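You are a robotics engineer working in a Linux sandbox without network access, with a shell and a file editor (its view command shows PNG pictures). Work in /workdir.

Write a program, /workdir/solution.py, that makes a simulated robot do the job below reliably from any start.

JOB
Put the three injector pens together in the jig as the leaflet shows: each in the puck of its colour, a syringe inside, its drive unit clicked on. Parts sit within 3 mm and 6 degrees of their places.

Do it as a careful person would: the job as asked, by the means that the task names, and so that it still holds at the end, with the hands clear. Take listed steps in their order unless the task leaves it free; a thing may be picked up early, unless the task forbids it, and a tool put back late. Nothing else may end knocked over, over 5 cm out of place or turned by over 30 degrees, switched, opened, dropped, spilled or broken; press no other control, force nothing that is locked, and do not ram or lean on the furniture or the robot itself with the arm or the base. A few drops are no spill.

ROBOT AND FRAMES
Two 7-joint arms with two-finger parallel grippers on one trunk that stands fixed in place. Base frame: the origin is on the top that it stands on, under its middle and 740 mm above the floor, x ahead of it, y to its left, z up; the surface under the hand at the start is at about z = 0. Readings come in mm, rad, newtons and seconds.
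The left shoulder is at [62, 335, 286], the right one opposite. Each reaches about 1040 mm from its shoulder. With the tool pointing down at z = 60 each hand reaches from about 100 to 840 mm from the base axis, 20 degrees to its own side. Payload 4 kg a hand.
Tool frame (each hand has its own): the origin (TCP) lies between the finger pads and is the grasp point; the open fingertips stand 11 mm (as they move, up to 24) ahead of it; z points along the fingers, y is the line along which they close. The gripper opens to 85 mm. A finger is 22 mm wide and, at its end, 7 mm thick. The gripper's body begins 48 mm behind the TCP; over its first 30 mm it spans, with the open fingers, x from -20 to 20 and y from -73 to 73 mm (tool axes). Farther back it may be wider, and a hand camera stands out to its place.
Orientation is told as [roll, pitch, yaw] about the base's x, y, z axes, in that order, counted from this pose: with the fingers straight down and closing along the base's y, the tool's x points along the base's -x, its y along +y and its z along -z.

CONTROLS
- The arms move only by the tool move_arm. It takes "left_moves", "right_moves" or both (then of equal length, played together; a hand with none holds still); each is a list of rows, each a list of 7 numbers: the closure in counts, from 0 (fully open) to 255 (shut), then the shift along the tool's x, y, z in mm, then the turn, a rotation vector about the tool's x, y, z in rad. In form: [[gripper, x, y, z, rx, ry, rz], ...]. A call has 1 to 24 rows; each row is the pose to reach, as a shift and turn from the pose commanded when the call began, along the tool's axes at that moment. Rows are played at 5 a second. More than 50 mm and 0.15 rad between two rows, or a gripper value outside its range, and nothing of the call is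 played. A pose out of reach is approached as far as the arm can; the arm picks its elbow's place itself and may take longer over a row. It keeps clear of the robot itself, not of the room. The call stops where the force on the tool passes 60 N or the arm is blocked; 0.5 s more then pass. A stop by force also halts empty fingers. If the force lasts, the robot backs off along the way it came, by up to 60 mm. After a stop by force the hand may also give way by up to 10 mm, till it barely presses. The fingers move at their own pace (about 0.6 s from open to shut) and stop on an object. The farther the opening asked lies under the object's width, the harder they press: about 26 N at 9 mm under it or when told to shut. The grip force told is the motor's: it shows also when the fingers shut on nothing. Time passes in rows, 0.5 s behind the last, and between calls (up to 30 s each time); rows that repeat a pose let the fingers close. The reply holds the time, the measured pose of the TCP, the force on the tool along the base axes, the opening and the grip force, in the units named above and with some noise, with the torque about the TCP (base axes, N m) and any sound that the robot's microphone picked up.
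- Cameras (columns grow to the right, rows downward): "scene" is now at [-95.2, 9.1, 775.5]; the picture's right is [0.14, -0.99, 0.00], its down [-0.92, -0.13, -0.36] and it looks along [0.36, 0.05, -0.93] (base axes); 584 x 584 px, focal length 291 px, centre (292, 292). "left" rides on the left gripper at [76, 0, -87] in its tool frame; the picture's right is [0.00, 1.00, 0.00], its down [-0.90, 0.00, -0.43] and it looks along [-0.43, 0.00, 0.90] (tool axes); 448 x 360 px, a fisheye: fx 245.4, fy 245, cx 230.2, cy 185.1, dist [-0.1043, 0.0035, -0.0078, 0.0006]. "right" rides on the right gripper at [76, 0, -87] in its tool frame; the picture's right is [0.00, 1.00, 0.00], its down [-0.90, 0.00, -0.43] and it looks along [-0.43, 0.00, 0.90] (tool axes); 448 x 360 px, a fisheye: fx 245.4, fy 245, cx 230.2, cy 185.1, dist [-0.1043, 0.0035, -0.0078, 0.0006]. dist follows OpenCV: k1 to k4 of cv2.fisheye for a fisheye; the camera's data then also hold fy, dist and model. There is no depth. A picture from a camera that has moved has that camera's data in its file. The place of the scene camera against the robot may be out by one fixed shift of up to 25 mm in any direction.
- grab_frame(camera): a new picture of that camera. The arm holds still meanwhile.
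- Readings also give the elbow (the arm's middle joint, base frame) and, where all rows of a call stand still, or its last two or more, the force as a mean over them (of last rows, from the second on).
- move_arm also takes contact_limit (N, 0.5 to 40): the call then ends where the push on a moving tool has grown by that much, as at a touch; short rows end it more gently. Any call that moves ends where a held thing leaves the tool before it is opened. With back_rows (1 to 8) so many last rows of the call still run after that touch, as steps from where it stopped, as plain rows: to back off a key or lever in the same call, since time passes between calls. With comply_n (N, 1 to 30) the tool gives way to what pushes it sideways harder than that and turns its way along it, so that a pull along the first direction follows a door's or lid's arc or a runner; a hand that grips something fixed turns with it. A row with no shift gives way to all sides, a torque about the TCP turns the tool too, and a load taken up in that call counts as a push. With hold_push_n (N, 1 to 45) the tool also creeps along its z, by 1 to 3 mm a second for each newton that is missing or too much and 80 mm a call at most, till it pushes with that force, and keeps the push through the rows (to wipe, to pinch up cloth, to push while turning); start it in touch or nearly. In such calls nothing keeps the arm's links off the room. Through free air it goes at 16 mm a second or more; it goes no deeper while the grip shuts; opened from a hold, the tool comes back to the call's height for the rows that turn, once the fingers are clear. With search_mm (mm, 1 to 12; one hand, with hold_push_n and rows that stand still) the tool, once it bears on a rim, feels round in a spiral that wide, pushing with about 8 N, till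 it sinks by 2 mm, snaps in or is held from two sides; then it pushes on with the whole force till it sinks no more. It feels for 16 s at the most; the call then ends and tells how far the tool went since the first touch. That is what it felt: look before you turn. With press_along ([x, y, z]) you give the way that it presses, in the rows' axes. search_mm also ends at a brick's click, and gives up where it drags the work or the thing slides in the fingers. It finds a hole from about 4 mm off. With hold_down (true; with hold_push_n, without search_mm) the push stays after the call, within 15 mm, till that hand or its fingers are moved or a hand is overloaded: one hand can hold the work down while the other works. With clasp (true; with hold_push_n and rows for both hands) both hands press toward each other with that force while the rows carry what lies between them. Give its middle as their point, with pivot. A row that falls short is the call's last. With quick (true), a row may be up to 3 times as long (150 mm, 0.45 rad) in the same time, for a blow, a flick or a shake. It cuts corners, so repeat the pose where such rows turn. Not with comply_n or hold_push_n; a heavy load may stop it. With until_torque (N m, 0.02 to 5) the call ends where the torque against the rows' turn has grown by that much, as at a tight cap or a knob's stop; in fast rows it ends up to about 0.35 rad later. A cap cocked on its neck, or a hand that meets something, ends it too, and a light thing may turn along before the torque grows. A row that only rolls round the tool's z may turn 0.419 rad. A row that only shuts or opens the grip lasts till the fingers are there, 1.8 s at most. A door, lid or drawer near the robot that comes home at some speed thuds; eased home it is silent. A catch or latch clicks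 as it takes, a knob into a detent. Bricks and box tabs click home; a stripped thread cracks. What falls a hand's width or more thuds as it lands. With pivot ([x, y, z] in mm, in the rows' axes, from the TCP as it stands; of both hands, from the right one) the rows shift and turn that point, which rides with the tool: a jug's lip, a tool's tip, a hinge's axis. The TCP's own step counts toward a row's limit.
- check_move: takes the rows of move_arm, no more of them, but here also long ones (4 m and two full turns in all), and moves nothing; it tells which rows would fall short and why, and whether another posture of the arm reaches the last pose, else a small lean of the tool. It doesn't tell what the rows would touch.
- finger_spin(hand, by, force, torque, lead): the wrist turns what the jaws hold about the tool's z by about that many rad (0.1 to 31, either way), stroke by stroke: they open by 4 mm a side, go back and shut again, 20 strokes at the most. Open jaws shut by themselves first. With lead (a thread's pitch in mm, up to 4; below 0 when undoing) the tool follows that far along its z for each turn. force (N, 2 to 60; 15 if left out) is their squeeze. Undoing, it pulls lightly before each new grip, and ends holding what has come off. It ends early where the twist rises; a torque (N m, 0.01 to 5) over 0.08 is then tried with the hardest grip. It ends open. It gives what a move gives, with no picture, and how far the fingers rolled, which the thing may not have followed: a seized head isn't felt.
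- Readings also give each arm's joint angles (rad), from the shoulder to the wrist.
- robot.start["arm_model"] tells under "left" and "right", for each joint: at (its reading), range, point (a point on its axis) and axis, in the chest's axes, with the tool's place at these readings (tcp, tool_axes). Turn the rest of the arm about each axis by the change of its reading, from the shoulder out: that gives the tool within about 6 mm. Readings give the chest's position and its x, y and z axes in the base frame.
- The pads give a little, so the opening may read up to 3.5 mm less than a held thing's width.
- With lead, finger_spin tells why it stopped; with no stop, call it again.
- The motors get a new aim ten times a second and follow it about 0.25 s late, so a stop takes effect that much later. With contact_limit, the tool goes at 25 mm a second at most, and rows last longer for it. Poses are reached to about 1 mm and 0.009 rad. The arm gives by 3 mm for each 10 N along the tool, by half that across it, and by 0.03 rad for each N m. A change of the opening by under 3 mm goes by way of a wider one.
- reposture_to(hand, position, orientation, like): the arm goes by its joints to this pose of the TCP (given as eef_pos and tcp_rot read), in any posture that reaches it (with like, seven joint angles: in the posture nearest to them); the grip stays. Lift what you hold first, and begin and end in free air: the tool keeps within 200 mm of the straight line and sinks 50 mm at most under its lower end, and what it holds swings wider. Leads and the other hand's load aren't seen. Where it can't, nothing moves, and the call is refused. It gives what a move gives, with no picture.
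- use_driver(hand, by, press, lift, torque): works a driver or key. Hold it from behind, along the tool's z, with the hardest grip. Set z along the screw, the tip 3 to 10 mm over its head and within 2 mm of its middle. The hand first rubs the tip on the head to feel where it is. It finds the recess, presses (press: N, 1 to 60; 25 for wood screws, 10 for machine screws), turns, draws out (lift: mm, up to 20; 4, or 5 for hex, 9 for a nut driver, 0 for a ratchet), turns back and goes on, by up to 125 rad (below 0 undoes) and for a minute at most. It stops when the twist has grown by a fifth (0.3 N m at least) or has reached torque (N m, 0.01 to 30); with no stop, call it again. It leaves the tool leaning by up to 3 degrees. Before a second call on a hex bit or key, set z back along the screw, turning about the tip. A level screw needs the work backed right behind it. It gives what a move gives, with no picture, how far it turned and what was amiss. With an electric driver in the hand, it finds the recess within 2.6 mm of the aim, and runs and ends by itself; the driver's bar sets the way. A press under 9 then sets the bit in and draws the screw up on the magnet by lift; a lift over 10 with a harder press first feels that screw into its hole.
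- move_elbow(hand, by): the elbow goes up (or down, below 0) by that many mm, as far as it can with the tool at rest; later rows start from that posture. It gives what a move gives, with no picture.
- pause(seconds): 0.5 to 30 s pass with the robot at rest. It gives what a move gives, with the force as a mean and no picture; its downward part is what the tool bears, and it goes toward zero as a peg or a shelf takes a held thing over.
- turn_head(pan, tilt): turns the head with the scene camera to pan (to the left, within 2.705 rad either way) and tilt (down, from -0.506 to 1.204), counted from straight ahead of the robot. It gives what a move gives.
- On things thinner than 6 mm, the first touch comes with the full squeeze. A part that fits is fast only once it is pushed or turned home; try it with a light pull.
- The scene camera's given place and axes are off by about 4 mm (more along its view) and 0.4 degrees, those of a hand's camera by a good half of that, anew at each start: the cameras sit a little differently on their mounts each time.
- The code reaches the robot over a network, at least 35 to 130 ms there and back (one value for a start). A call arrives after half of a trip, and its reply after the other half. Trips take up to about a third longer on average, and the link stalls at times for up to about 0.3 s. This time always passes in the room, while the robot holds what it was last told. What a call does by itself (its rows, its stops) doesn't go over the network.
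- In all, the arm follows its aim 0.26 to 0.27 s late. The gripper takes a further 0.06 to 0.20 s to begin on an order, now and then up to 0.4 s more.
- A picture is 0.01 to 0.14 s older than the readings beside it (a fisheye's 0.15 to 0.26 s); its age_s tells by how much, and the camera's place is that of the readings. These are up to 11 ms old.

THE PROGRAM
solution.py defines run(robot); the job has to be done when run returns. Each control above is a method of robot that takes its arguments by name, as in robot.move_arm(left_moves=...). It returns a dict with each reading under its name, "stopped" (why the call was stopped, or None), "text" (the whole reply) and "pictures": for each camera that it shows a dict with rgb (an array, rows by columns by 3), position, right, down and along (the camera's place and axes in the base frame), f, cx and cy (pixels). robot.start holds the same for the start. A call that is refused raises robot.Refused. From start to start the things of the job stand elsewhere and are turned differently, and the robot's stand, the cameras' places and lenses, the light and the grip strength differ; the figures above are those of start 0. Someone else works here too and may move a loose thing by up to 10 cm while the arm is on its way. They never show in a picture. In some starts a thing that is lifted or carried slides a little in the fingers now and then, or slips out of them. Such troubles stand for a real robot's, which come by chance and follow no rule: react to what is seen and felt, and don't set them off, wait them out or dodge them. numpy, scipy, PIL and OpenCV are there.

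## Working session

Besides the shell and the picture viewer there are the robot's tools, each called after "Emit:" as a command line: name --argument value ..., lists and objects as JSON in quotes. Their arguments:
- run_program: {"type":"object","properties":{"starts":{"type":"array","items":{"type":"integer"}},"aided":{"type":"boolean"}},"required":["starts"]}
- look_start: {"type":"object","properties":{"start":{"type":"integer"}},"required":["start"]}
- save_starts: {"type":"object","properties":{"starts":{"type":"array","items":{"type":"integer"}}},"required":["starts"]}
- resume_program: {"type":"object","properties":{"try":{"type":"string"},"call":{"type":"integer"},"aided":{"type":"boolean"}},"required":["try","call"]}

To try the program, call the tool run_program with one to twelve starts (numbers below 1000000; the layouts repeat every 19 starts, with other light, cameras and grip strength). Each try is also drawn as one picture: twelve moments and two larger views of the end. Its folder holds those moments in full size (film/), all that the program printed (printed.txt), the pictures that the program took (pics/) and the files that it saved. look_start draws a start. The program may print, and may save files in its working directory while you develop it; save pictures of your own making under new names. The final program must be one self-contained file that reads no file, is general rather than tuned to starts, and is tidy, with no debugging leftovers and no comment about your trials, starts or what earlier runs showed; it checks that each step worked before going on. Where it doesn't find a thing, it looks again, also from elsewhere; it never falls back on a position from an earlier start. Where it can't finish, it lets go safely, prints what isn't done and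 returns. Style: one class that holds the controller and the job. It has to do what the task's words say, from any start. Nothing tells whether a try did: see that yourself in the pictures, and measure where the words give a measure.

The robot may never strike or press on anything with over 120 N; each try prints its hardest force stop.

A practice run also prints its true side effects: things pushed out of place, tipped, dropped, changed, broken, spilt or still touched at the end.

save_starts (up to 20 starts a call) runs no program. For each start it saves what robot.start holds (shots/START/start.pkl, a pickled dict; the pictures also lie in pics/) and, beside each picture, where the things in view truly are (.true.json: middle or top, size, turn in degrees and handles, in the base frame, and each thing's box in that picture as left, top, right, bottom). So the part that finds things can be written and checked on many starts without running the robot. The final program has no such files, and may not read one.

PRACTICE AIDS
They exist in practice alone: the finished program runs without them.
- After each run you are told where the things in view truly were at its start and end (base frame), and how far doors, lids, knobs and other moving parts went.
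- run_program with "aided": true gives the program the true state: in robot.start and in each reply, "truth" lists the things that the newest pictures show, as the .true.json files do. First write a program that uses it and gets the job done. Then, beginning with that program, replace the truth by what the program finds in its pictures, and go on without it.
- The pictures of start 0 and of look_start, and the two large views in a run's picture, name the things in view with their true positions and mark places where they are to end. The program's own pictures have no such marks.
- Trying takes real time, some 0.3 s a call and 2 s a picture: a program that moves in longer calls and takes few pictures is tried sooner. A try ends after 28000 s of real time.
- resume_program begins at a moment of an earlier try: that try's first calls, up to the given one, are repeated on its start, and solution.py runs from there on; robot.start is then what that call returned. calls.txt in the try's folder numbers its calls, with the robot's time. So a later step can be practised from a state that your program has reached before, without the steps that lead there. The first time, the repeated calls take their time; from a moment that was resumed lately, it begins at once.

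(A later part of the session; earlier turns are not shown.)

```bash
cd /workdir && cat src/p4_vision.py src/p5_find.py
```

```text
    # ------------------------------------------------------------------ seeing

    def look(self):
        """A view from the working hand: colours relative to the table, and where the hand hides it."""
        picture = self.robot.grab_frame(camera=self.hand)["pictures"][self.hand]
        axes = np.array([picture[name] for name in ("right", "down", "along")], float).T
        view = Record(told=(np.array(picture["position"], float), turn(rotvec(axes))),
                      focal=np.float32([picture["f"], picture["fy"]]),
                      centre=np.float32([picture["cx"], picture["cy"]]),
                      lens=np.float32([*picture["dist"][::-1], 1]))
        self.aim(view, self.mount.get(self.hand, np.zeros(6)))
        rgb = cv2.GaussianBlur(np.float32(picture["rgb"]), (0, 0), 0.6)
        rows, columns = rgb.shape[:2]
        free = cv2.circle(np.zeros((rows, columns), np.float32), (columns // 2, rows // 2), 216, 1, -1)
        place, axes = self.pose()
        spheres = hand_spheres(self.reading("finger_gap"))
        spheres = spheres[spheres[:, 2] > -90]
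        centres = place + spheres[:, :3] @ axes.T
        sizes = 1.3 * spheres[:, 3] * view.focal[0] / norm(centres - view.place) + 3
        discs = np.int32(project(view, centres)[:, None] + sizes[:, None, None] * level(YAWS[::3])[:, :2])
        links = [discs[(spheres[:, 2] < -15) & (side * spheres[:, 1] > 0)].reshape(-1, 2) for side in (1, -1)]
        for shape in (*discs, *links):
            cv2.fillConvexPoly(free, cv2.convexHull(shape), 0)
        ground = sample(np.dstack([cv2.blur(rgb, (5, 5)), free]), project(view, TABLE[::3, ::3])).reshape(-1, 4)
        ground = ground[ground[:, 3] > 0.99, :3]
        if len(ground) < 50:
            ground = rgb[free > 0]
        by_blueness = ground[np.argsort((ground[:, 2] + 8) / (ground[:, 0] + 8))]
        table = np.median(by_blueness[len(ground) // 2:], axis=0)
        view.image = np.dstack([rgb / np.maximum(table, 10), free])
        return view

    @staticmethod
    def aim(view, mount):
        """Correct a view's camera pose by a shift and a turn along its own axes."""
        place, axes = view.told
        view.place, view.axes = place + axes @ mount[:3], axes @ turn(mount[3:])

    @staticmethod
    def without(view, parts):
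        """The view with what these parts cover left out."""
        free = view.image[..., 3].copy()
        for part in parts:
            ring = (RADIUS[part.kind] + 1.5) * level(YAWS[::3]) @ turn(swing(UP, part.axis)).T
            ends = np.vstack([part.foot + part.axis * along + ring for along in (0, LENGTH[part.kind])])
            cv2.fillConvexPoly(free, cv2.convexHull(np.int32(project(view, ends).round())), 0)
        return changed(view, image=np.dstack([view.image[..., :3], free]))

    @staticmethod
    def nearest(views, point, count=6):
        """The nearest of the views that show this point."""
        return sorted(views, key=lambda view: norm(view.place - point)
                      + 1000 * (1 - sample(view.image, project(view, point[None, None]))[0, 0, 3]))[:count]

    @staticmethod
    def score(part, feet, axes, views, reach=2.5):
        """How well the views show the part at each of these poses.

        The pictures are probed at `reach` mm either side of the outline. An edge there counts,
        and so does the right material on its inner side.
        """
        model = OUTLINE[part.kind]
        looks = np.float32([LOOK[part.colour if name == "colour" else name] for name in model.materials])
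        heights = model.points[:, 2]
        total, weight = np.zeros(len(feet)), np.full(len(feet), 4.0)
        for view in views:
            toward = view.place - feet
            above = (toward * axes).sum(-1, keepdims=True)
            facing = unit(toward - above * axes)
            frame = np.float32(np.stack([facing, np.cross(axes, facing), axes], 1))
            points = np.float32(feet)[:, None] + model.points @ frame
            pixels = project(view, points)
            along = project(view, points + model.tangents @ frame) - pixels
            scale = np.float32(view.focal[0] / norm(toward - axes * LENGTH[part.kind] / 2))[:, None]
            length = norm(along) + 1e-6
            across = along[..., ::-1] * np.float32([-1, 1]) * (np.maximum(reach * scale, 1.1) / length)[..., None]
            inner, outer = sample(view.image, pixels - across), sample(view.image, pixels + across)
            shown = (inner[..., 3] + outer[..., 3] > 1.99) & (model.ends * (above - heights) >= 0)
            shown = shown * (heights >= part.sunk) * np.minimum(length / scale, 1)
            step = norm(inner[..., :3] - outer[..., :3])
            fit = likeness(tones(inner), looks) - 0.6 * likeness(tones(outer), looks)
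            total += (shown * (step / (step + 1.5) + 0.7 * min(1, (reach / 2) ** 2) * fit)).sum(1)
            weight += shown.sum(1)
        return total / weight

    def refine(self, part, views, freedom, stiffness=0.0, rounds=10):
        """A copy of the part at the best pose nearby, found by a shrinking random search.

        Each row of `freedom` is one way in which it may differ: a shift of the foot and of the top.
        """
        views = self.nearest(views, middle(part))
        ends = np.concatenate([part.foot, part.foot + part.axis * LENGTH[part.kind]])

        def poses(steps):
            foot, top = np.split(ends + steps @ freedom, 2, axis=-1)
            axis = unit(top - foot)
            return (foot + top - axis * LENGTH[part.kind]) / 2, axis

        mean, cover = np.zeros(len(freedom)), np.eye(len(freedom))
        for reach in np.geomspace(min(np.abs(freedom).max(), 0.4 * RADIUS[part.kind], 4.0), 0.4, rounds):
            steps = self.random.multivariate_normal(mean, cover, 30 * len(freedom))
            scores = self.score(part, *poses(steps), views, reach) - stiffness * (steps ** 2).sum(1)
            best = steps[np.argsort(-scores)[:len(steps) // 6]]
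            cover = 0.25 * cover + 0.75 * (best - mean).T @ (best - mean) / len(best)
            mean = best.mean(0)
        foot, axis = poses(mean[None])
        return changed(part, foot=foot[0], axis=axis[0], score=self.score(part, foot, axis, views, 1.8)[0])

    def has_its_colour(self, part, views):
        """Whether the views show the part's colour along its coloured stretch."""
        if not part.colour:
            return True
        core = part.foot + np.outer(np.linspace(*BAND[part.kind], 12), part.axis)
        shares = []
        for view in self.nearest(views, core[6]):
            seen = sample(view.image, project(view, core[None] + 8 * unit(view.place - core[6])))
            shares.append(np.sort(likeness(tones(seen), np.float32(LOOK[part.colour])) * seen[..., 3])[0, -3])
        return np.mean(shares) > 0.25

    def stand(self, part, views):
        """The part fitted as standing upright, on whichever of the three levels is nearest."""
        height = min((0.0, PLATE, BOARD), key=lambda z: abs(z - part.foot[2]))
        sunk = SUNK[part.kind] if height else 0
        return self.refine(changed(part, foot=np.array([*middle(part)[:2], height]), axis=UP, sunk=sunk),
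                           views, 2 * SLIDING, rounds=8)

    def fit_freely(self, part, views, spread, stiffness=0.0):
        """The part fitted in all five ways in which it can differ."""
        across = turn(swing(UP, part.axis)).T[:2]
        freedom = np.vstack([np.c_[across, 0 * across], np.c_[0 * across, across], np.tile(part.axis, 2)])
        fitted = self.refine(part, views, spread * freedom, stiffness, rounds=12)
        return self.stand(fitted, views) if fitted.axis[2] > 0.99 and fitted.foot[2] < 20 else fitted

    def measure(self, part, views):
        """The part fitted anew to close views, in the ways in which a resting part can differ."""
        if part.axis[2] < 1:
            return self.fit_freely(part, views + self.nearest(self.views, middle(part), 3), 1.5, 0.001)
        return self.refine(part, views, 3 * SLIDING)

    def measure_held(self, view):
        """Find how the held part now sits in the fingers, in which it may slide and swivel."""
        place, axes = self.pose()
        part, contact, hinge = carried(self.held, place, axes), place + axes @ self.held.contact, axes[:, 1]
        slides, swivels = (grid.ravel() for grid in np.meshgrid(np.arange(-24, 25, 3), np.arange(-12, 13) * 0.05))
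        turns = turn(np.outer(swivels, hinge))
        feet = contact + turns @ (part.foot - contact) + slides[:, None] * (turns @ part.axis)
        scores = self.score(part, feet, turns @ part.axis, [view], 2.0) - abs(slides) / 400 - abs(swivels) / 5
        part = changed(part, foot=feet[scores.argmax()], axis=turns[scores.argmax()] @ part.axis)
        sideways = np.cross(hinge, part.axis)
        ends = part.foot + np.outer((0, LENGTH[part.kind]), part.axis) - contact
        freedom = [np.tile(shift, 2) for shift in (3 * part.axis, 0.8 * sideways, 0.4 * hinge)]
        freedom += [np.cross(spin, ends).ravel() for spin in (0.03 * hinge, 0.02 * sideways)]
        part = self.refine(part, [view], np.array(freedom), 0.002, rounds=12)
        if part.score < SEEN[part.kind] / 2:
            raise RuntimeError(f"the {part.kind} is not seen in the fingers")
        self.held = in_tool(part, place, axes)

    @staticmethod
    def neck_is_open(shell, views):
        """Whether a shell's neck shows as a bright ring round a hole, which a syringe's flange covers."""
        rings = shell.foot + UP * LENGTH["shell"] + np.array([4.0, 7.0])[:, None, None] * level(YAWS)
        tone = np.mean([np.median(tones(sample(view.image, project(view, rings))), axis=1) for view in views], axis=0)
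        return tone[1, 0] - tone[0, 0] > 0.1

    # ------------------------------------------------------------------ finding

    @staticmethod
    def merge(views, heights, paint):
        """Maps of the table at these heights: what `paint` makes of the views, averaged over them.

        They fade where few of the views see the place.
        """
        total, size, coarse = 0, TABLE.shape[1::-1], cv2.resize(TABLE, None, fx=0.25, fy=0.25)
        for view in views:
            free = view.image[..., 3:]
            layers = np.float32(np.dstack([paint(tones(view.image)), np.ones_like(free)]) * free)
            total = total + np.array([sample(layers, cv2.resize(project(view, coarse + UP * z), size)) for z in heights])
        return total[..., :-1] / (total[..., -1:] + 0.4)

    def colour_maps(self, views, heights, colour):
        """How much the views agree on finding this colour at each place and height."""
        maps = self.merge(views, heights, lambda tone: likeness(tone, np.float32(LOOK[colour])))
        return [votes[..., 0] * (self.before_leaflet(TABLE + UP * z) > 8) for votes, z in zip(maps, heights)]

    @staticmethod
    def respond(votes, stencil, size, yaw):
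        """How a map responds to a stencil, a function of two lengths, at each place."""
        x, y = np.meshgrid(*[np.arange(-size, size + 1, CELL)] * 2)
        return cv2.filter2D(votes, -1, np.float32(stencil(x * np.cos(yaw) + y * np.sin(yaw), y * np.cos(yaw) - x * np.sin(yaw))))

    @staticmethod
    def peaks(maps, count, apart):
        """The strongest separate peaks of a stack of table maps, as (layer, place)."""
        best, layer, found = np.max(maps, 0).ravel(), np.argmax(maps, 0).ravel(), []
        places = TABLE.reshape(-1, 3)
        for _ in range(count):
            index = best.argmax()
            found.append((layer[index], places[index]))
            best[norm(places - places[index]) < apart] = -np.inf
        return found

    def match(self, votes, stencil, size, yaws):
        """The place and the yaw at which a stencil fits a map best."""
        for _ in range(2):
            layer, place = self.peaks([self.respond(votes, stencil, size, yaw) for yaw in yaws], 1, 0)[0]
            yaw, yaws = yaws[layer], yaws[layer] + np.radians(np.arange(-4, 5))
        return place, yaw

    def find_leaflet(self, views):
        """The leaflet's lower edge: paper behind a line of its width, and none before or beside it."""
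        paper = self.merge(views, [0], lambda tone: np.clip((tone[..., 1] - tone[..., 2]) / 0.2, 0, 1) * (tone[..., 0] > -0.1))

        def edge(x, y):
            return (abs(x) < 14) * np.where(abs(y) < LEAFLET.half_width, np.sign(x), -1.0 * (x > 0))

        foot, yaw = self.match(paper[0, ..., 0], edge, 250, np.radians(np.arange(-18, 19, 6)))
        self.leaflet = Record(foot=foot, yaw=yaw)

    def find_boards(self, views):
        """The two dark boards with their holders, and the jig's plate under the pucks."""
        dark = self.merge(views, [BOARD], lambda tone: np.clip((tone[..., 1] - tone[..., 2]) / 0.1, 0, 1) * (tone[..., 0] < -0.2))
        dark = dark[0, ..., 0] * (self.before_leaflet(TABLE) > 0)
        first, _, last = feet = [puck.foot for puck in self.pucks.values()]
        self.slabs, self.holders = [(np.mean(feet, axis=0), bearing(last - first), (136, 40), PLATE)], []
        for half, rows in BOARDS:
            def board(x, y):
                outside = np.maximum(abs(x) - half[0], abs(y) - half[1])
                return (outside < 12) * np.where(outside > -12, -np.sign(outside), 0.2)

            centre, yaw = self.match(dark, board, 145, np.radians(np.arange(0, 180, 6)))
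            self.slabs.append((centre, yaw, half, BOARD))
            self.holders += [(centre + frame(yaw) @ (along, across, 0), top * UP, radius)
                             for across, radius, top in rows for along in (-HOLDER_PITCH, 0, HOLDER_PITCH)]
            dark[(abs((TABLE - centre) @ frame(yaw))[..., :2] < half).all(-1)] = 0

    def find_pucks(self, views):
        """Rough places of the pucks: the best ring of each colour at the height of their tops."""
        for colour in COLOURS:
            votes = self.colour_maps(views, [RIM["shell"]], colour)[0]
            place, _ = self.match(votes, lambda x, y: abs(np.hypot(x, y) - 17) < 5.5, 25, [0])
            puck = Record(kind="puck", colour=colour, foot=place + UP * PLATE, axis=UP, sunk=0)
            self.pucks[colour] = self.refine(puck, views, 3 * SLIDING, rounds=6)
            if self.pucks[colour].score < SEEN["puck"]:
                raise RuntimeError(f"the {colour} puck is not seen")

    def calibrate(self, views):
        """Fit how the working hand's camera truly sits, and the pucks' places, to its views of the jig."""
        top, sightings = UP * LENGTH["puck"], []
        for view in views:
            for index, puck in enumerate(self.pucks.values()):
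                rim = puck.foot + top + 26 * level(YAWS[::3])
                clear = sample(view.image, project(view, rim[None]))[..., 3].mean() > 0.8
                if clear and unit(view.place - puck.foot)[2] > 0.65:
                    seen = self.refine(puck, [view], 3 * SLIDING)
                    if seen.score > SEEN["puck"]:
                        sightings.append((view, index, project(view, seen.foot + top)))
        if len(sightings) < 6:
            raise RuntimeError("too few clear sights of the pucks")
        usual = np.repeat([2.0, 0.004], 3)

        def misfit(x):
            feet = np.c_[x[6:].reshape(3, 2), [PLATE] * 3]
            for view in views:
                self.aim(view, x[:6] * usual)
            errors = [project(view, feet[index] + top) - pixel for view, index, pixel in sightings]
            return np.concatenate([*errors, 0.12 * x[:6]])

        def slopes(x):
            return np.stack([(misfit(x + step) - misfit(x - step)) / 0.4 for step in 0.2 * np.eye(12)], 1)

        start = np.concatenate([np.zeros(6), *(puck.foot[:2] for puck in self.pucks.values())])
        fit = least_squares(misfit, start, slopes, loss="soft_l1", f_scale=0.2)
        self.mount[self.hand] = fit.x[:6] * usual
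        for view in views:
            self.aim(view, self.mount[self.hand])
        for puck, place in zip(self.pucks.values(), fit.x[6:].reshape(3, 2)):
            puck.foot = np.array([*place, PLATE])

    def best_guess(self, part, point, along, axes, views):
        """A rough fit of the part, resting on something, with that point of its length at `point`."""
        feet = point - axes * along
        lowest = feet[:, 2] + np.minimum(axes[:, 2], 0) * LENGTH[part.kind] - RADIUS[part.kind] * norm(axes[:, :2])
        feet[:, 2] -= lowest - np.clip(lowest, 0, BOARD)
        views = self.nearest(views, point)
        index = self.score(part, feet, axes, views, 0.4 * RADIUS[part.kind]).argmax()
        return self.refine(changed(part, foot=feet[index], axis=axes[index]), views, 4 * np.tile(np.eye(3), 2), rounds=4)

    def best_fits(self, guesses, views, count):
        """Full fits of the best guesses. What lies in the leaflet's face is one of its drawings."""
        def real(part):
            ends = part.foot + np.outer((0, LENGTH[part.kind]), part.axis)
            return self.before_leaflet(ends).min() > RADIUS[part.kind] - 4 and -3 < ends[:, 2].min() < 45

        guesses = sorted(filter(real, guesses), key=lambda guess: -guess.score)[:count]
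        fits = [self.fit_freely(guess, views, 2.5) for guess in guesses]
        return [part for part in fits if real(part) and self.has_its_colour(part, views)]

    def find_coloured(self, kind, colour, views):
        """Fits of a shell or drive unit to the spots of its colour, however it may rest there."""
        heights = (11, 22, 38, 64, 75)
        maps = [cv2.GaussianBlur(votes, (0, 0), 2) for votes in self.colour_maps(views, heights, colour)]
        fallen = np.vstack([-UP, *(unit(level(YAWS) + rise * UP) for rise in (-0.5, -0.2, 0, 0.2, 0.5, 1))])
        guesses = [self.best_guess(Record(kind=kind, colour=colour, sunk=0), place + UP * heights[layer],
                                   np.mean(BAND[kind]), axes, views)
                   for layer, place in self.peaks(maps, 6, 20) for axes in (UP[None], fallen)]
        return self.best_fits(guesses, views, 2)

    def find_fallen_syringes(self, views):
        """Fits of a syringe to the narrow streaks on the table, the plate and the boards."""
        def streak(side):
            return lambda x, y: (abs(x) < 35) * (1.0 * (abs(y) < 4) - (abs(y - side) < 4))

        layers, maps, guesses = [], [], []
        for height, tone in zip((6, 17), self.merge(views, (6, 17), lambda tone: tone * (0.3, 1, 1))):
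            for yaw in YAWS[:18]:
                left, right = (self.respond(tone, streak(side), 40, yaw) for side in (-11, 11))
                maps.append((left * right).sum(-1) * (self.before_leaflet(TABLE + UP * height) > 3))
                layers.append((height, yaw))
        for layer, place in self.peaks(maps, 16, 15):
            height, yaw = layers[layer]
            axes = np.vstack([unit(way * level(yaw) + rise * UP) for way in (1, -1) for rise in (-0.3, -0.15, 0, 0.15, 0.3)])
            along = np.arange(20, 61, 4).repeat(len(axes))[:, None]
            guesses.append(self.best_guess(Record(kind="syringe", colour=None, sunk=0), place + UP * height,
                                           along, np.tile(axes, (11, 1)), views))
        return self.best_fits(guesses, views, 4)

    def find(self, kind, colour, count, views):
        """Up to so many parts of this kind: in the holders of their board, or else anywhere."""
        holders = [foot for foot, rod, _ in self.holders if rod[2] > 40 and kind != "drive"]
        guesses = [Record(kind=kind, colour=colour, foot=foot + UP * BOARD, axis=UP) for foot in holders]
        fits = [self.stand(guess, views) for guess in guesses if self.has_its_colour(guess, views)]
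        if sum(part.score > 1.3 * SEEN[kind] for part in fits) < count:
            fits += self.find_coloured(kind, colour, views) if colour else self.find_fallen_syringes(views)
        found = []
        for part in sorted(fits, key=lambda part: -part.score):
            if part.score > SEEN[kind] and all(norm(middle(part) - middle(other)) > 14 for other in self.loose + found):
                found.append(part)
        return found[:count]

    def find_parts(self):
        """Check the fitted parts against the views, and find all others."""
        for (kind, colour), part in list(self.fitted.items()):
            if kind != "syringe" and self.refine(part, self.views, SLIDING, rounds=5).score < 0.7 * SEEN[kind]:
                del self.fitted[kind, colour]
        for colour in COLOURS:
            shell = self.fitted.get(("shell", colour))
            if shell and self.lost == ("syringe", colour) and not self.neck_is_open(shell, self.nearest(self.views, middle(shell), 4)):
                self.fitted[self.lost] = changed(shell, kind="syringe", foot=shell.foot + UP * (SEAT["syringe"] - PLATE))
        self.loose, views = [], self.views
        found = [*self.pucks.values(), *self.fitted.values()]
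        for kind, colour in (*((kind, colour) for kind in BAND for colour in COLOURS), ("syringe", None)):
            count = sum((kind, pen) not in self.fitted for pen in COLOURS if colour in (pen, None))
            if count:
                views = [self.without(view, found) for view in views]
                found = self.find(kind, colour, count, views)
                self.loose += found

    def survey(self):
        """Look over the table and find everything; with the other hand too, unless all is found at once."""
        self.lost, self.held = self.held and (self.held.kind, self.pen), None
        stray = self.random.uniform((-40, 0, -0.4), (30, 50, 0.4)) * bool(self.views)
        self.views = []
        for hand in sorted(SIDE, key=lambda hand: hand != self.hand):
            self.use(hand)
            self.gap, views = 0.0, []
            for x, y, z, yaw in SURVEY:
                self.travel(*self.station(x + stray[0], y - np.sign(y) * stray[1], z, yaw + stray[2]))
                views.append(self.look())
            self.find_leaflet(self.views + views)
            if not self.mount:
                self.find_pucks(views)
            centre = np.mean([puck.foot for puck in self.pucks.values()], axis=0) + UP * LENGTH["puck"]
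            for pose in self.viewpoints(centre, (250, 215, 290, 215)):
                self.travel(*pose)
                views.append(self.look())
            if hand not in self.mount:
                self.calibrate(views)
            self.views += views
            if len(self.mount) == len(SIDE):
                self.find_boards(self.views)
                self.find_parts()
                if len(self.fitted) + sum(part.score > 1.25 * SEEN[part.kind] for part in self.loose) == 9:
                    break
```

```bash
cd /workdir && cat src/p6_job.py; cat dev/wrap.py dev/off.py build.sh dev/lg.sh dev/ed.py
```

```text
    # ------------------------------------------------------------------ handling

    def holding(self):
        return bool(self.held) and self.reading("finger_gap") > 4

    def foot_height(self):
        return carried(self.held, *self.pose()).foot[2]

    def upright_at(self, foot, axes):
        """The pose nearest to these axes in which the held part is upright with its foot there."""
        axes = turn(swing(axes @ self.held.axis, UP)) @ axes
        return foot - axes @ self.held.foot, axes

    def replace(self, part, by=None):
        self.loose = [other for other in self.loose if other is not part] + [by] * bool(by)
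        return by

    def inspect(self, part):
        """Look at a fallen part from all round, with the hand that reaches it best."""
        above = middle(part) + 150 * UP
        self.use(max(SIDE, key=lambda hand: joints(hand, above, tool(YAWS))[1].max()))
        self.gap, views = 0.0, []
        for pose in self.viewpoints(middle(part), (225, 225, 225)):
            self.travel(*pose)
            views.append(self.look())
        self.views += views
        turned = changed(part, foot=part.foot + part.axis * LENGTH[part.kind], axis=-part.axis)
        seen = max((self.fit_freely(guess, self.views, 2.5) for guess in (part, turned)), key=lambda fit: fit.score)
        if seen.score < SEEN[part.kind]:
            raise RuntimeError(f"the {part.kind} is not where it seemed to be")
        return self.replace(part, seen)

    def reach_for(self, part, plan, beyond=0.0):
        """Bring the open fingers to the part, following it with the camera. Gives the part as last seen."""
        self.use(plan.hand)
        self.gap, grip, axes, views = plan.grip.gap, plan.grip, plan.axes, []
        self.travel(plan.place + UP * 60, axes)
        for far in (True, False):
            views.append(self.look())
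            seen = self.measure(part, views)
            if seen.score < SEEN[part.kind] or norm(middle(seen) - middle(part)) > 7:
                raise RuntimeError(f"the {part.kind} is no longer where it was seen")
            part = self.replace(part, seen)
            axes = turn(swing(axes @ grip.axis, part.axis)) @ axes
            place = part.foot - axes @ grip.foot
            if far:
                self.line(place + UP * 45, axes)
            if far or norm(place - self.pose()[0]) > 0.8:
                if self.line(place + UP * beyond * far, axes, step=5, rest=1, contact_limit=3):
                    if self.pose()[0][2] - place[2] > 2.5:
                        raise RuntimeError(f"the fingers met something on the way to the {part.kind}")
                    self.rise(1.0)
        return part

    def pick(self, part, plan):
        part, grip = self.reach_for(part, plan), plan.grip
        self.set_fingers(0.0)
        if not grip.width - 4 < self.reading("finger_gap") < grip.width + 5:
            self.set_fingers(grip.gap)
            raise RuntimeError(f"the fingers did not close on the {part.kind}")
        self.held = changed(grip, foot=in_tool(part, *self.pose()).foot * (1, 0, 1))
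        self.replace(part)
        self.rise(45, step=9)

    def rake(self, part, plan):
        """Press lightly on a fallen part with the fingertips astride it, and draw it into the open."""
        part = self.reach_for(part, plan, 6.0)
        self.press(3)
        self.line(self.aimed[0] + plan.shift, step=4, hold_push_n=3, press_along=(-self.aimed[1][2]).tolist())
        self.rise(40, step=8)
        return self.replace(part, changed(part, foot=part.foot + plan.shift))

    def let_go(self):
        """Open the fingers, lift them off, and give the part's pose."""
        part = carried(self.held, *self.pose())
        self.set_fingers(self.held.gap)
        self.held = None
        self.rise(60, step=15, rest=1)
        return Record(kind=part.kind, colour=part.colour, foot=part.foot, axis=part.axis, sunk=0)

    def set_down(self, goals):
        """Stand or lay the held part on the open table."""
        place, axes = self.plan_put(goals)
        self.travel(place + UP * 40, axes)
        self.measure_held(self.look())
        part = carried(self.held, place, axes)
        if goals[0].upright:
            place, axes = self.upright_at(part.foot * (1, 1, 0), axes)
        self.line(place + UP * 25, axes)
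        if not self.line(place - UP * 15, step=4, contact_limit=2):
            raise RuntimeError(f"the {part.kind} did not come to rest on the table")
        part = self.let_go()
        part = self.stand(part, [self.look()]) if goals[0].upright else part
        self.loose.append(part)
        if goals[0].upright and part.score < SEEN[part.kind]:
            raise RuntimeError(f"the {part.kind} did not stay standing")
        return part

    def move_aside(self, part):
        """Stand the part on the open table or, failing that, lay or draw it there for a better grip."""
        for upright in (False,) if part.kind == "syringe" else (True, False):
            goals = self.free_spots(part, upright)
            plan = self.plan(part, self.grips(part), goals)
            if plan:
                self.pick(part, plan)
                return self.set_down(goals)
        plan = self.plan_rake(part) if part.axis[2] < 0.95 else None
        if not plan:
            raise RuntimeError(f"no way to grip the {part.kind}")
        return self.rake(part, plan)

    # ------------------------------------------------------------------ the job

    def seat(self, kind):
        """The goal of a part of this kind in the pen in work."""
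        place = np.array([*self.pucks[self.pen].foot[:2], SEAT[kind]])
        return Record(place=place, upright=True, rim=RIM[kind], cost=0)

    def line_up(self, kind):
        """Bring the held part to its pen and measure both. Gives the pen's axis and the tool's axes."""
        goal = self.seat(kind)
        base = self.pucks[self.pen] if kind == "shell" else self.fitted["shell", self.pen]
        _, axes = self.plan_put([goal])
        rim = np.array([*goal.place[:2], goal.rim])
        for _ in range(3):
            place, axes = self.upright_at(rim + UP * 45, axes)
            # Stand back until the camera sees the rim past the fingers and the part.
            edges = np.array([self.held.foot + RADIUS[kind] * X, [11, 0, fingertip(0)]]) - LENS
            while bearing(((rim - place) @ axes - LENS)[::-2]) < bearing(edges[:, ::-2]).max() + 0.07:
                place = place - 5 * unit(axes[:, 0] * (1, 1, 0))
            if norm(place - self.aimed[0]) < 30 and norm(rotvec(axes @ self.aimed[1].T)) < 0.7:
                self.line(place, axes, rest=1)
            else:
                self.travel(place, axes)
            view = self.look()
            self.measure_held(view)
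            if norm(self.upright_at(rim, axes)[1] - axes).max() < 0.08:
                break
        seen = self.measure(base, [self.without(view, [carried(self.held, *self.pose())])])
        if seen.score < 0.7 * SEEN[base.kind] or norm(seen.foot - base.foot) > 6:
            raise RuntimeError(f"the {self.pen} {base.kind} is not seen in its place")
        self.line(*self.upright_at(seen.foot * (1, 1, 0) + UP * (goal.rim + 25), axes), step=12)
        return seen.foot * (1, 1, 0), axes

    def put_shell_in(self, centre, axes):
        self.settle(*self.upright_at(centre + UP * (RIM["shell"] + 5), axes))
        self.line(*self.upright_at(centre + UP * (SEAT["shell"] - 3), axes), step=4, contact_limit=3)
        if self.foot_height() > SEAT["shell"] + 6:
            self.press(8, search_mm=4)
        return self.foot_height() < RIM["shell"] - 12

    def put_syringe_in(self, centre, axes):
        """Lower the syringe as far as the fingers allow, and a little to one side if it meets the rim."""
        depth, height = self.release_height(self.held, self.seat("syringe")), RIM["syringe"] + 5
        for offset in (0, 1.8 * X, -1.8 * X, 1.8 * Y, -1.8 * Y):
            spot = centre + (axes @ (offset * np.ones(3))) * (1, 1, 0) * (1 if height > RIM["syringe"] else 0.6)
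            self.settle(*self.upright_at(spot + UP * height, axes))
            self.line(*self.upright_at(spot + UP * depth, axes), step=5, contact_limit=2.5)
            if self.foot_height() < min(depth + 8, 68):
                return True
            height = self.foot_height() + 4
            self.rise(4)
        return False

    def put_drive_on(self, centre, axes):
        """Hook the tilted drive unit's bore over the neck, right it, and push it home."""
        rim = centre + UP * RIM["drive"]
        _, axes = self.upright_at(rim, axes)
        sides = level(YAWS[::3])
        turns = turn(0.49 * np.cross(UP, sides)) @ axes
        places = rim - turns @ self.held.foot
        side = sides[(self.strain(places, turns, 2 * RADIUS["drive"])[self.hand] + turns[:, 2, 2]).argmin()]
        lip = self.held.foot + BORE * side @ axes  # the low edge of the bore, in the tool frame

        def hooked(out, height, tilt):
            turned = turn(0.49 * tilt * np.cross(UP, side)) @ axes
            return rim + side * (NECK + out) + UP * height - turned @ lip, turned

        self.line(*hooked(4, 10, 1), rest=1)
        self.line(*hooked(4, 10, 1))
        height = -3.5
        if self.line(*hooked(4, height, 1), step=3, contact_limit=2):
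            place, turned = self.pose()
            height = (place + turned @ lip - rim)[2] + 0.6
        self.play([hooked(out, height, 1) for out in (2, 0, -1.5, -3)], rest=1, contact_limit=4)
        self.play([hooked(-3, height - (height + 3.5) * t, 1 - t) for t in np.arange(1, 11) / 10], rest=1, contact_limit=4)
        self.heard = ""
        self.line(*hooked(0, -14, 0), step=2, contact_limit=4)
        if self.foot_height() > SEAT["drive"] + 7.5:
            return False
        for force in (16, 24, 32):
            self.press(force)
            if "snap" in self.heard:
                break
        self.rise(force * 0.25)
        return "snap" in self.heard or self.shell_follows()

    def shell_follows(self):
        """Try the drive unit with a short pull, and see whether the shell comes along."""
        self.rise(14, step=4, rest=1)
        shell = self.fitted["shell", self.pen]
        view = self.without(self.look(), [carried(self.held, *self.pose())])
        stayed, followed = (self.refine(changed(shell, foot=shell.foot + UP * lift, sunk=shell.sunk - lift), [view], SLIDING, 0.01).score
                            for lift in (0, 14))
        if followed > stayed:
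            self.rise(-15, step=3, contact_limit=4)
        return followed > stayed

    def confirm(self, part):
        """Check in a picture that a part which has been let go is in its place."""
        view, puck = self.look(), self.pucks[self.pen]
        if part.kind == "syringe":
            return not self.neck_is_open(self.measure(self.fitted["shell", self.pen], [view]), [view])
        seen = self.measure(part, [view])
        part.foot = seen.foot
        return seen.score > SEEN[part.kind] and norm((seen.foot - puck.foot)[:2]) < 4

    def fetch(self, kind):
        """Pick up the part of this kind for the pen in work, in a grip that can put it in."""
        parts = [part for part in self.loose if part.kind == kind and part.colour in (None, self.pen)]
        if not parts:
            raise RuntimeError(f"no {kind} is seen")
        part = min(parts, key=lambda part: (part.axis[2], part.foot[0]))
        for _ in range(3):
            if part.axis[2] < 1:
                part = self.inspect(part)
            plan = self.plan(part, self.grips(part), [self.seat(kind)]) if kind != "drive" or part.axis[2] > 0.95 else None
            if plan:
                return self.pick(part, plan)
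            part = self.move_aside(part)
        raise RuntimeError(f"no grip found that puts the {kind} in")

    def fit(self, kind):
        """Fit the part of this kind to the pen in work."""
        if (kind, self.pen) in self.fitted:
            return
        if kind != "shell":
            self.fit(STEPS[STEPS.index(kind) - 1])
        self.fetch(kind)
        put_in = {"shell": self.put_shell_in, "syringe": self.put_syringe_in, "drive": self.put_drive_on}[kind]
        for _ in range(4):
            centre, axes = self.line_up(kind)
            if put_in(centre, axes):
                break
            self.rise(RIM[kind] + 25 - self.foot_height(), step=8)
            self.unease[self.hand] += 0.5
        else:
            raise RuntimeError(f"the {kind} does not go in")
        part = changed(self.let_go(), foot=centre + UP * SEAT[kind], axis=UP, sunk=LENGTH["puck"] * (kind == "shell"))
        self.fitted[kind, self.pen] = part
        if not self.confirm(part):
            raise RuntimeError(f"the {kind} is not seen in its place")

    def make_room(self):
        """Stand up the drive units that lie, and move away those that crowd a puck."""
        for part in list(self.loose):
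            crowds = min(norm((middle(part) - puck.foot)[:2]) for puck in self.pucks.values()) < 58
            if part.kind == "drive" and (crowds or part.axis[2] < 1):
                for _ in range(3):
                    part = self.move_aside(part if part.axis[2] == 1 else self.inspect(part))
                    if part.axis[2] == 1:
                        break

    def withdraw(self):
        """Take the hand up out of the way, with anything that it still holds set down on the table."""
        self.aimed = self.pose()
        if not self.holding():
            self.gap = max(self.gap, float(self.reading("finger_gap")))
        self.rise(max(215 - self.aimed[0][2], 0), step=15)
        if self.holding():
            self.set_down(self.free_spots(self.held, upright=self.held.kind != "syringe" and abs(self.held.pitch) < 1))

    def persist(self, step, *arguments, tries=6):
        """Do a step. After each mishap, get clear, survey the table and try again."""
        for _ in range(tries):
            try:
                if self.unsure:
                    self.withdraw()
                    self.survey()
                self.unsure = False
                step(*arguments)
                self.unease = dict.fromkeys(SIDE, 0.0)
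                return True
            except (RuntimeError, self.robot.Refused) as mishap:
                print(f"Trying again: {mishap}")
                self.unsure = True
                self.unease[self.hand] += 1.0
        return False

    def begin(self):
        """Bring both arms to their waiting places and survey the table."""
        for hand in SIDE:
            self.hand = hand
            self.aimed = self.pose()
            self.unfold()
            self.park()
        self.survey()

    def assemble(self):
        if self.persist(self.begin, tries=3):
            self.persist(self.make_room, tries=3)
            given_up = set()
            for kind in STEPS:
                for self.pen in (colour for colour in COLOURS if colour not in given_up):
                    if not self.persist(self.fit, kind):
                        given_up.add(self.pen)
        for step in (self.withdraw, self.park):
            try:
                step()
            except (RuntimeError, self.robot.Refused) as mishap:
                print(f"While getting clear: {mishap}")
        missing = [f"{colour} {kind}" for kind in STEPS for colour in COLOURS if (kind, colour) not in self.fitted]
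        print("Not fitted: " + ", ".join(missing) if missing else "All three pens are assembled.")


def run(robot):
    PenAssembler(robot).assemble()


# ---- development wrapper
import pickle, time, traceback
np.set_printoptions(precision=1, suppress=True, linewidth=200)
Base = PenAssembler
def show(v):
    if isinstance(v, Record) and hasattr(v, 'kind'):
        return f"<{(v.colour or '')[:1]}{v.kind[:2]} {middle(v).round(1)}" + ('' if v.axis[2] == 1 else f" ax({v.axis[0]:.2f} {v.axis[1]:.2f} {v.axis[2]:.2f})") + (f" s{v.score:.2f}>" if hasattr(v, 'score') else '>')
    return str(v)
class Spy:
    def __init__(s, robot): s.r = robot; s.start = robot.start; s.Refused = robot.Refused; s.last = None
    def __getattr__(s, n):
        def call(**k):
            s.last = getattr(s.r, n)(**k); return s.last
        return call
class Dev(Base):
    def __init__(s, robot):
        Base.__init__(s, Spy(robot)); s.out = open('log.txt', 'w'); s.shots = []; s.truth = []; s.t0 = time.process_time(); s.count = {}
    def log(s, *a): print('%6.1f %5.1f' % (s.state['time_s'], time.process_time() - s.t0), s.hand[0], *map(show, a), file=s.out, flush=True)
    def take_reply(s, r):
        Base.take_reply(s, r)
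        for l in r['text'].split('\n'):
            if not any(l.startswith(k) for k in ('time_s', 'left_', 'right_', 'chest', 'head pan', 'truth')) and 'joints allow' not in l and 'as much as was asked' not in l and not l.endswith('can: row 1'): s.log('   >>', l.replace('; the commanded pose is now the measured one', '')[:150])
    def look(s):
        v = Base.look(s); g = s.robot.last; s.truth = g.get('truth', [])
        tag = '/'.join(f.name for f in traceback.extract_stack()[-5:-1] if f.name != 'w')
        s.shots.append({**{k: x for k, x in s.state.items() if k not in ('pictures', 'text')}, **g, 'tag': tag, 'hand': s.hand, 'held': s.held and vars(s.held), 'mount': dict(s.mount), 'pucks': {c: p.foot for c, p in s.pucks.items()}, 'pen': s.pen})
        return v
    def err(s, part, truth=None):
        T = [t for t in (truth or s.truth) if part.kind in t['name'] and 'board' not in t['name'] and (part.colour or '') in t['name']]
        if not T: return ''
        t = min(T, key=lambda t: norm(middle(part) - t['centre'])); return f"err{(middle(part) - t['centre']).round(1)} tilt {np.degrees(np.arccos(np.clip(part.axis[2],-1,1))):.0f}/{t['tilt']}"
    def survey(s):
        n = len(s.shots); Base.survey(s); T = [t for x in s.shots[n:] for t in x.get('truth', [])]
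        s.log('SURVEY', f'#{n}-{len(s.shots)}', 'leaflet', s.leaflet.foot[:2], round(np.degrees(s.leaflet.yaw)), 'slabs', *[f"{c[:2]}{np.degrees(y):.0f}" for c, y, *_ in s.slabs], 'fitted', len(s.fitted))
        s.log('    ', *[f"{(p.colour or '')[:1]}{p.kind[:2]} {p.score:.2f} " + (f'{middle(p).round()} {s.err(p, T)}' if p.axis[2] < 1 or 'err' not in s.err(p, T) or max(map(abs, map(float, s.err(p, T)[4:].split(']')[0].split()))) > 2.5 else 'ok') + ' |' for p in s.loose])
    def measure(s, part, views):
        r = Base.measure(s, part, views); s.log('  measure', f'#{len(s.shots)-1}', r, 'd', r.foot - part.foot, s.err(r)); return r
    def measure_held(s, view):
        h = s.held; Base.measure_held(s, view); p = carried(s.held, *s.pose())
        s.log('  held', f'#{len(s.shots)-1}', p, 'dfoot', s.held.foot - h.foot, 'daxis', np.degrees(s.held.axis - h.axis), s.err(p), 'gap', s.reading('finger_gap'))
    def inspect(s, part):
        r = Base.inspect(s, part); s.log('inspect', f'#{len(s.shots)-1}', part, r, s.err(r)); return r
    def reach_for(s, part, plan, *a):
        g = plan.grip; s.log('RAKE' if a else 'PICK', part, plan.hand, getattr(plan, 'shift', ''), f'gap {g.gap:.0f}', f'cost {plan.cost:.1f} pitch {np.degrees(g.pitch):.0f} contact {g.contact} s {(g.contact - g.foot) @ g.axis:.0f} lean {np.degrees(np.arccos(-plan.axes[2,2])):.0f}')
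        return Base.reach_for(s, part, plan, *a)
    def travel(s, place, axes):
        Base.travel(s, place, axes); q = s.reading('joint angles')
        if abs(q[2]) > 0.6: s.log('posture', q, place)
    def play(s, poses, rest=0, **feel):
        poses = list(poses); q = s.reading('joint angles')
        try: return Base.play(s, poses, rest, **feel)
        except RuntimeError:
            s.log('play failed', len(poses), 'from', poses[0][0], 'to', poses[-1][0], 'at', s.pose()[0], 'q', q, s.reading('joint angles'), 'want', joints(s.hand, *poses[min(19, len(poses) - 1)])[0]); raise
    def neck_is_open(s, shell, views):
        r = Base.neck_is_open(shell, views); s.log('  neck open', r); return r
    def persist(s, step, *a, **k):
        def step2(*a):
            try: return step(*a)
            except Exception as e: s.log('MISHAP', step.__name__, a, s.pen, repr(e)[:150], [f.name for f in traceback.extract_tb(e.__traceback__)][1:]); raise
        return Base.persist(s, step2, *a, **k)
def traced(name):
    def w(s, *a, **k):
        r = getattr(Base, name)(s, *a, **k); s.log(name, s.pen, '->', r, *(['foot', carried(s.held, *s.pose()).foot] if s.held else [])); return r
    setattr(Dev, name, w)
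for name in ('put_shell_in', 'put_syringe_in', 'put_drive_on', 'confirm', 'set_down', 'shell_follows', 'rake'): traced(name)
#EXTRA
def run(robot):
    j = Dev(robot)
    try: j.assemble()
    except Exception: j.log('CRASH', traceback.format_exc()); raise
    finally:
        j.log('END', len(j.fitted)); pickle.dump(j.shots, open('shots.pkl', 'wb'))
"""offline harness on recorded shots"""
from crop import *
import time, os, types
exec(''.join(open(f).read() for f in sorted(glob.glob('/workdir/src/p[0-6]_*.py'))))
np.set_printoptions(precision=1,suppress=True,linewidth=190)
class Fake:
    Refused=ValueError
    def grab_frame(s,camera): return s.shot
def job(S):
    r=Fake(); r.start=S[0]; j=PenAssembler(r)
    if 'mount' in S[-1]:
        j.mount=S[-1]['mount']; j.pucks={c:Record(kind='puck',colour=c,foot=f,axis=UP,sunk=0) for c,f in S[-1]['pucks'].items()}
    return j
def mk(j,s):
    j.state=j.robot.shot=s; j.hand=s['hand']; v=j.look(); v.s=s; return v
def show(v):
    return f"<{(v.colour or '')[:1]}{v.kind[:2]} {middle(v).round(1)}" + ('' if v.axis[2] == 1 else f" ax({v.axis[0]:.2f} {v.axis[1]:.2f} {v.axis[2]:.2f})") + (f" s{v.score:.2f}>" if hasattr(v, 'score') else '>')
def err(part,T):
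    T=[t for t in T if part.kind in t['name'] and 'board' not in t['name'] and (part.colour or '') in t['name']]
    return min((middle(part)-t['centre'] for t in T),key=norm) if T else np.full(3,np.nan)
def draw(v,part,half=60,n=240,txt=''):
    P=middle(part); z=unit(P-v.place); ex=unit(np.cross(z,UP)); ey=np.cross(z,ex); g=np.linspace(-half,half,n)
    im=sample(v.image,project(v,P+g[None,:,None]*ex+g[:,None,None]*ey)); im=np.uint8(np.clip(im[...,:3]*(110,125,140)*(.6+.4*im[...,3:]),0,255)).copy()
    m=OUTLINE[part.kind]; t=v.place-part.foot; ab=t@part.axis; f=unit(t-ab*part.axis); Q=part.foot+m.points@np.array([f,np.cross(part.axis,f),part.axis])
    Q=Q[(m.ends*(ab-m.points[:,2])>=0)&(m.points[:,2]>=part.sunk)]; d=Q-v.place; Q=v.place+d*(norm(P-v.place)/(d@z))[:,None]-P
    for x,y in zip(Q@ex,Q@ey):
        x,y=int(round((x+half)/2/half*(n-1))),int(round((y+half)/2/half*(n-1)))
        if 0<=x<n-1 and 0<=y<n-1: im[y:y+2,x:x+2]=(255,255,0)
    cv2.putText(im,txt,(3,12),0,.4,(255,255,0)); return im
#!/bin/sh
# build.sh [dev [extra.py]]
cd /workdir; cat src/p[0-6]_*.py > /tmp/final.py
if [ "$1" = dev ]; then python - "$2" <<'P'
import sys
w=open('/workdir/dev/wrap.py').read()
if sys.argv[1]: w=w.replace('#EXTRA',open('/workdir/dev/'+sys.argv[1]).read())
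open('/workdir/solution.py','w').write(open('/tmp/final.py').read()+w)
P
else cp /tmp/final.py solution.py; fi
python -m py_compile solution.py && wc -l /tmp/final.py
#!/bin/sh
# lg.sh run-prefix [grep pattern]
for d in /workdir/runs/$1*/; do echo "== $(basename $d)"; grep -E "${2:-.}" $d/log.txt | sed -E 's/^ *([0-9]+)\.[0-9] +[0-9.]+ /\1 /; s/  +/ /g; s/\[ /[/g; s/ \]/]/g' | cut -c1-${3:-170}; done
def edit(file,*pairs):
    f=open('/workdir/src/'+file).read()
    for a,b in pairs:
        assert f.count(a)==1, (f.count(a),a)
        f=f.replace(a,b)
    open('/workdir/src/'+file,'w').write(f)
def between(file,a,b,new):
    f=open('/workdir/src/'+file).read(); i=f.index(a); j=f.index(b,i+1) if b else len(f)
    open('/workdir/src/'+file,'w').write(f[:i]+new+f[j:])
```

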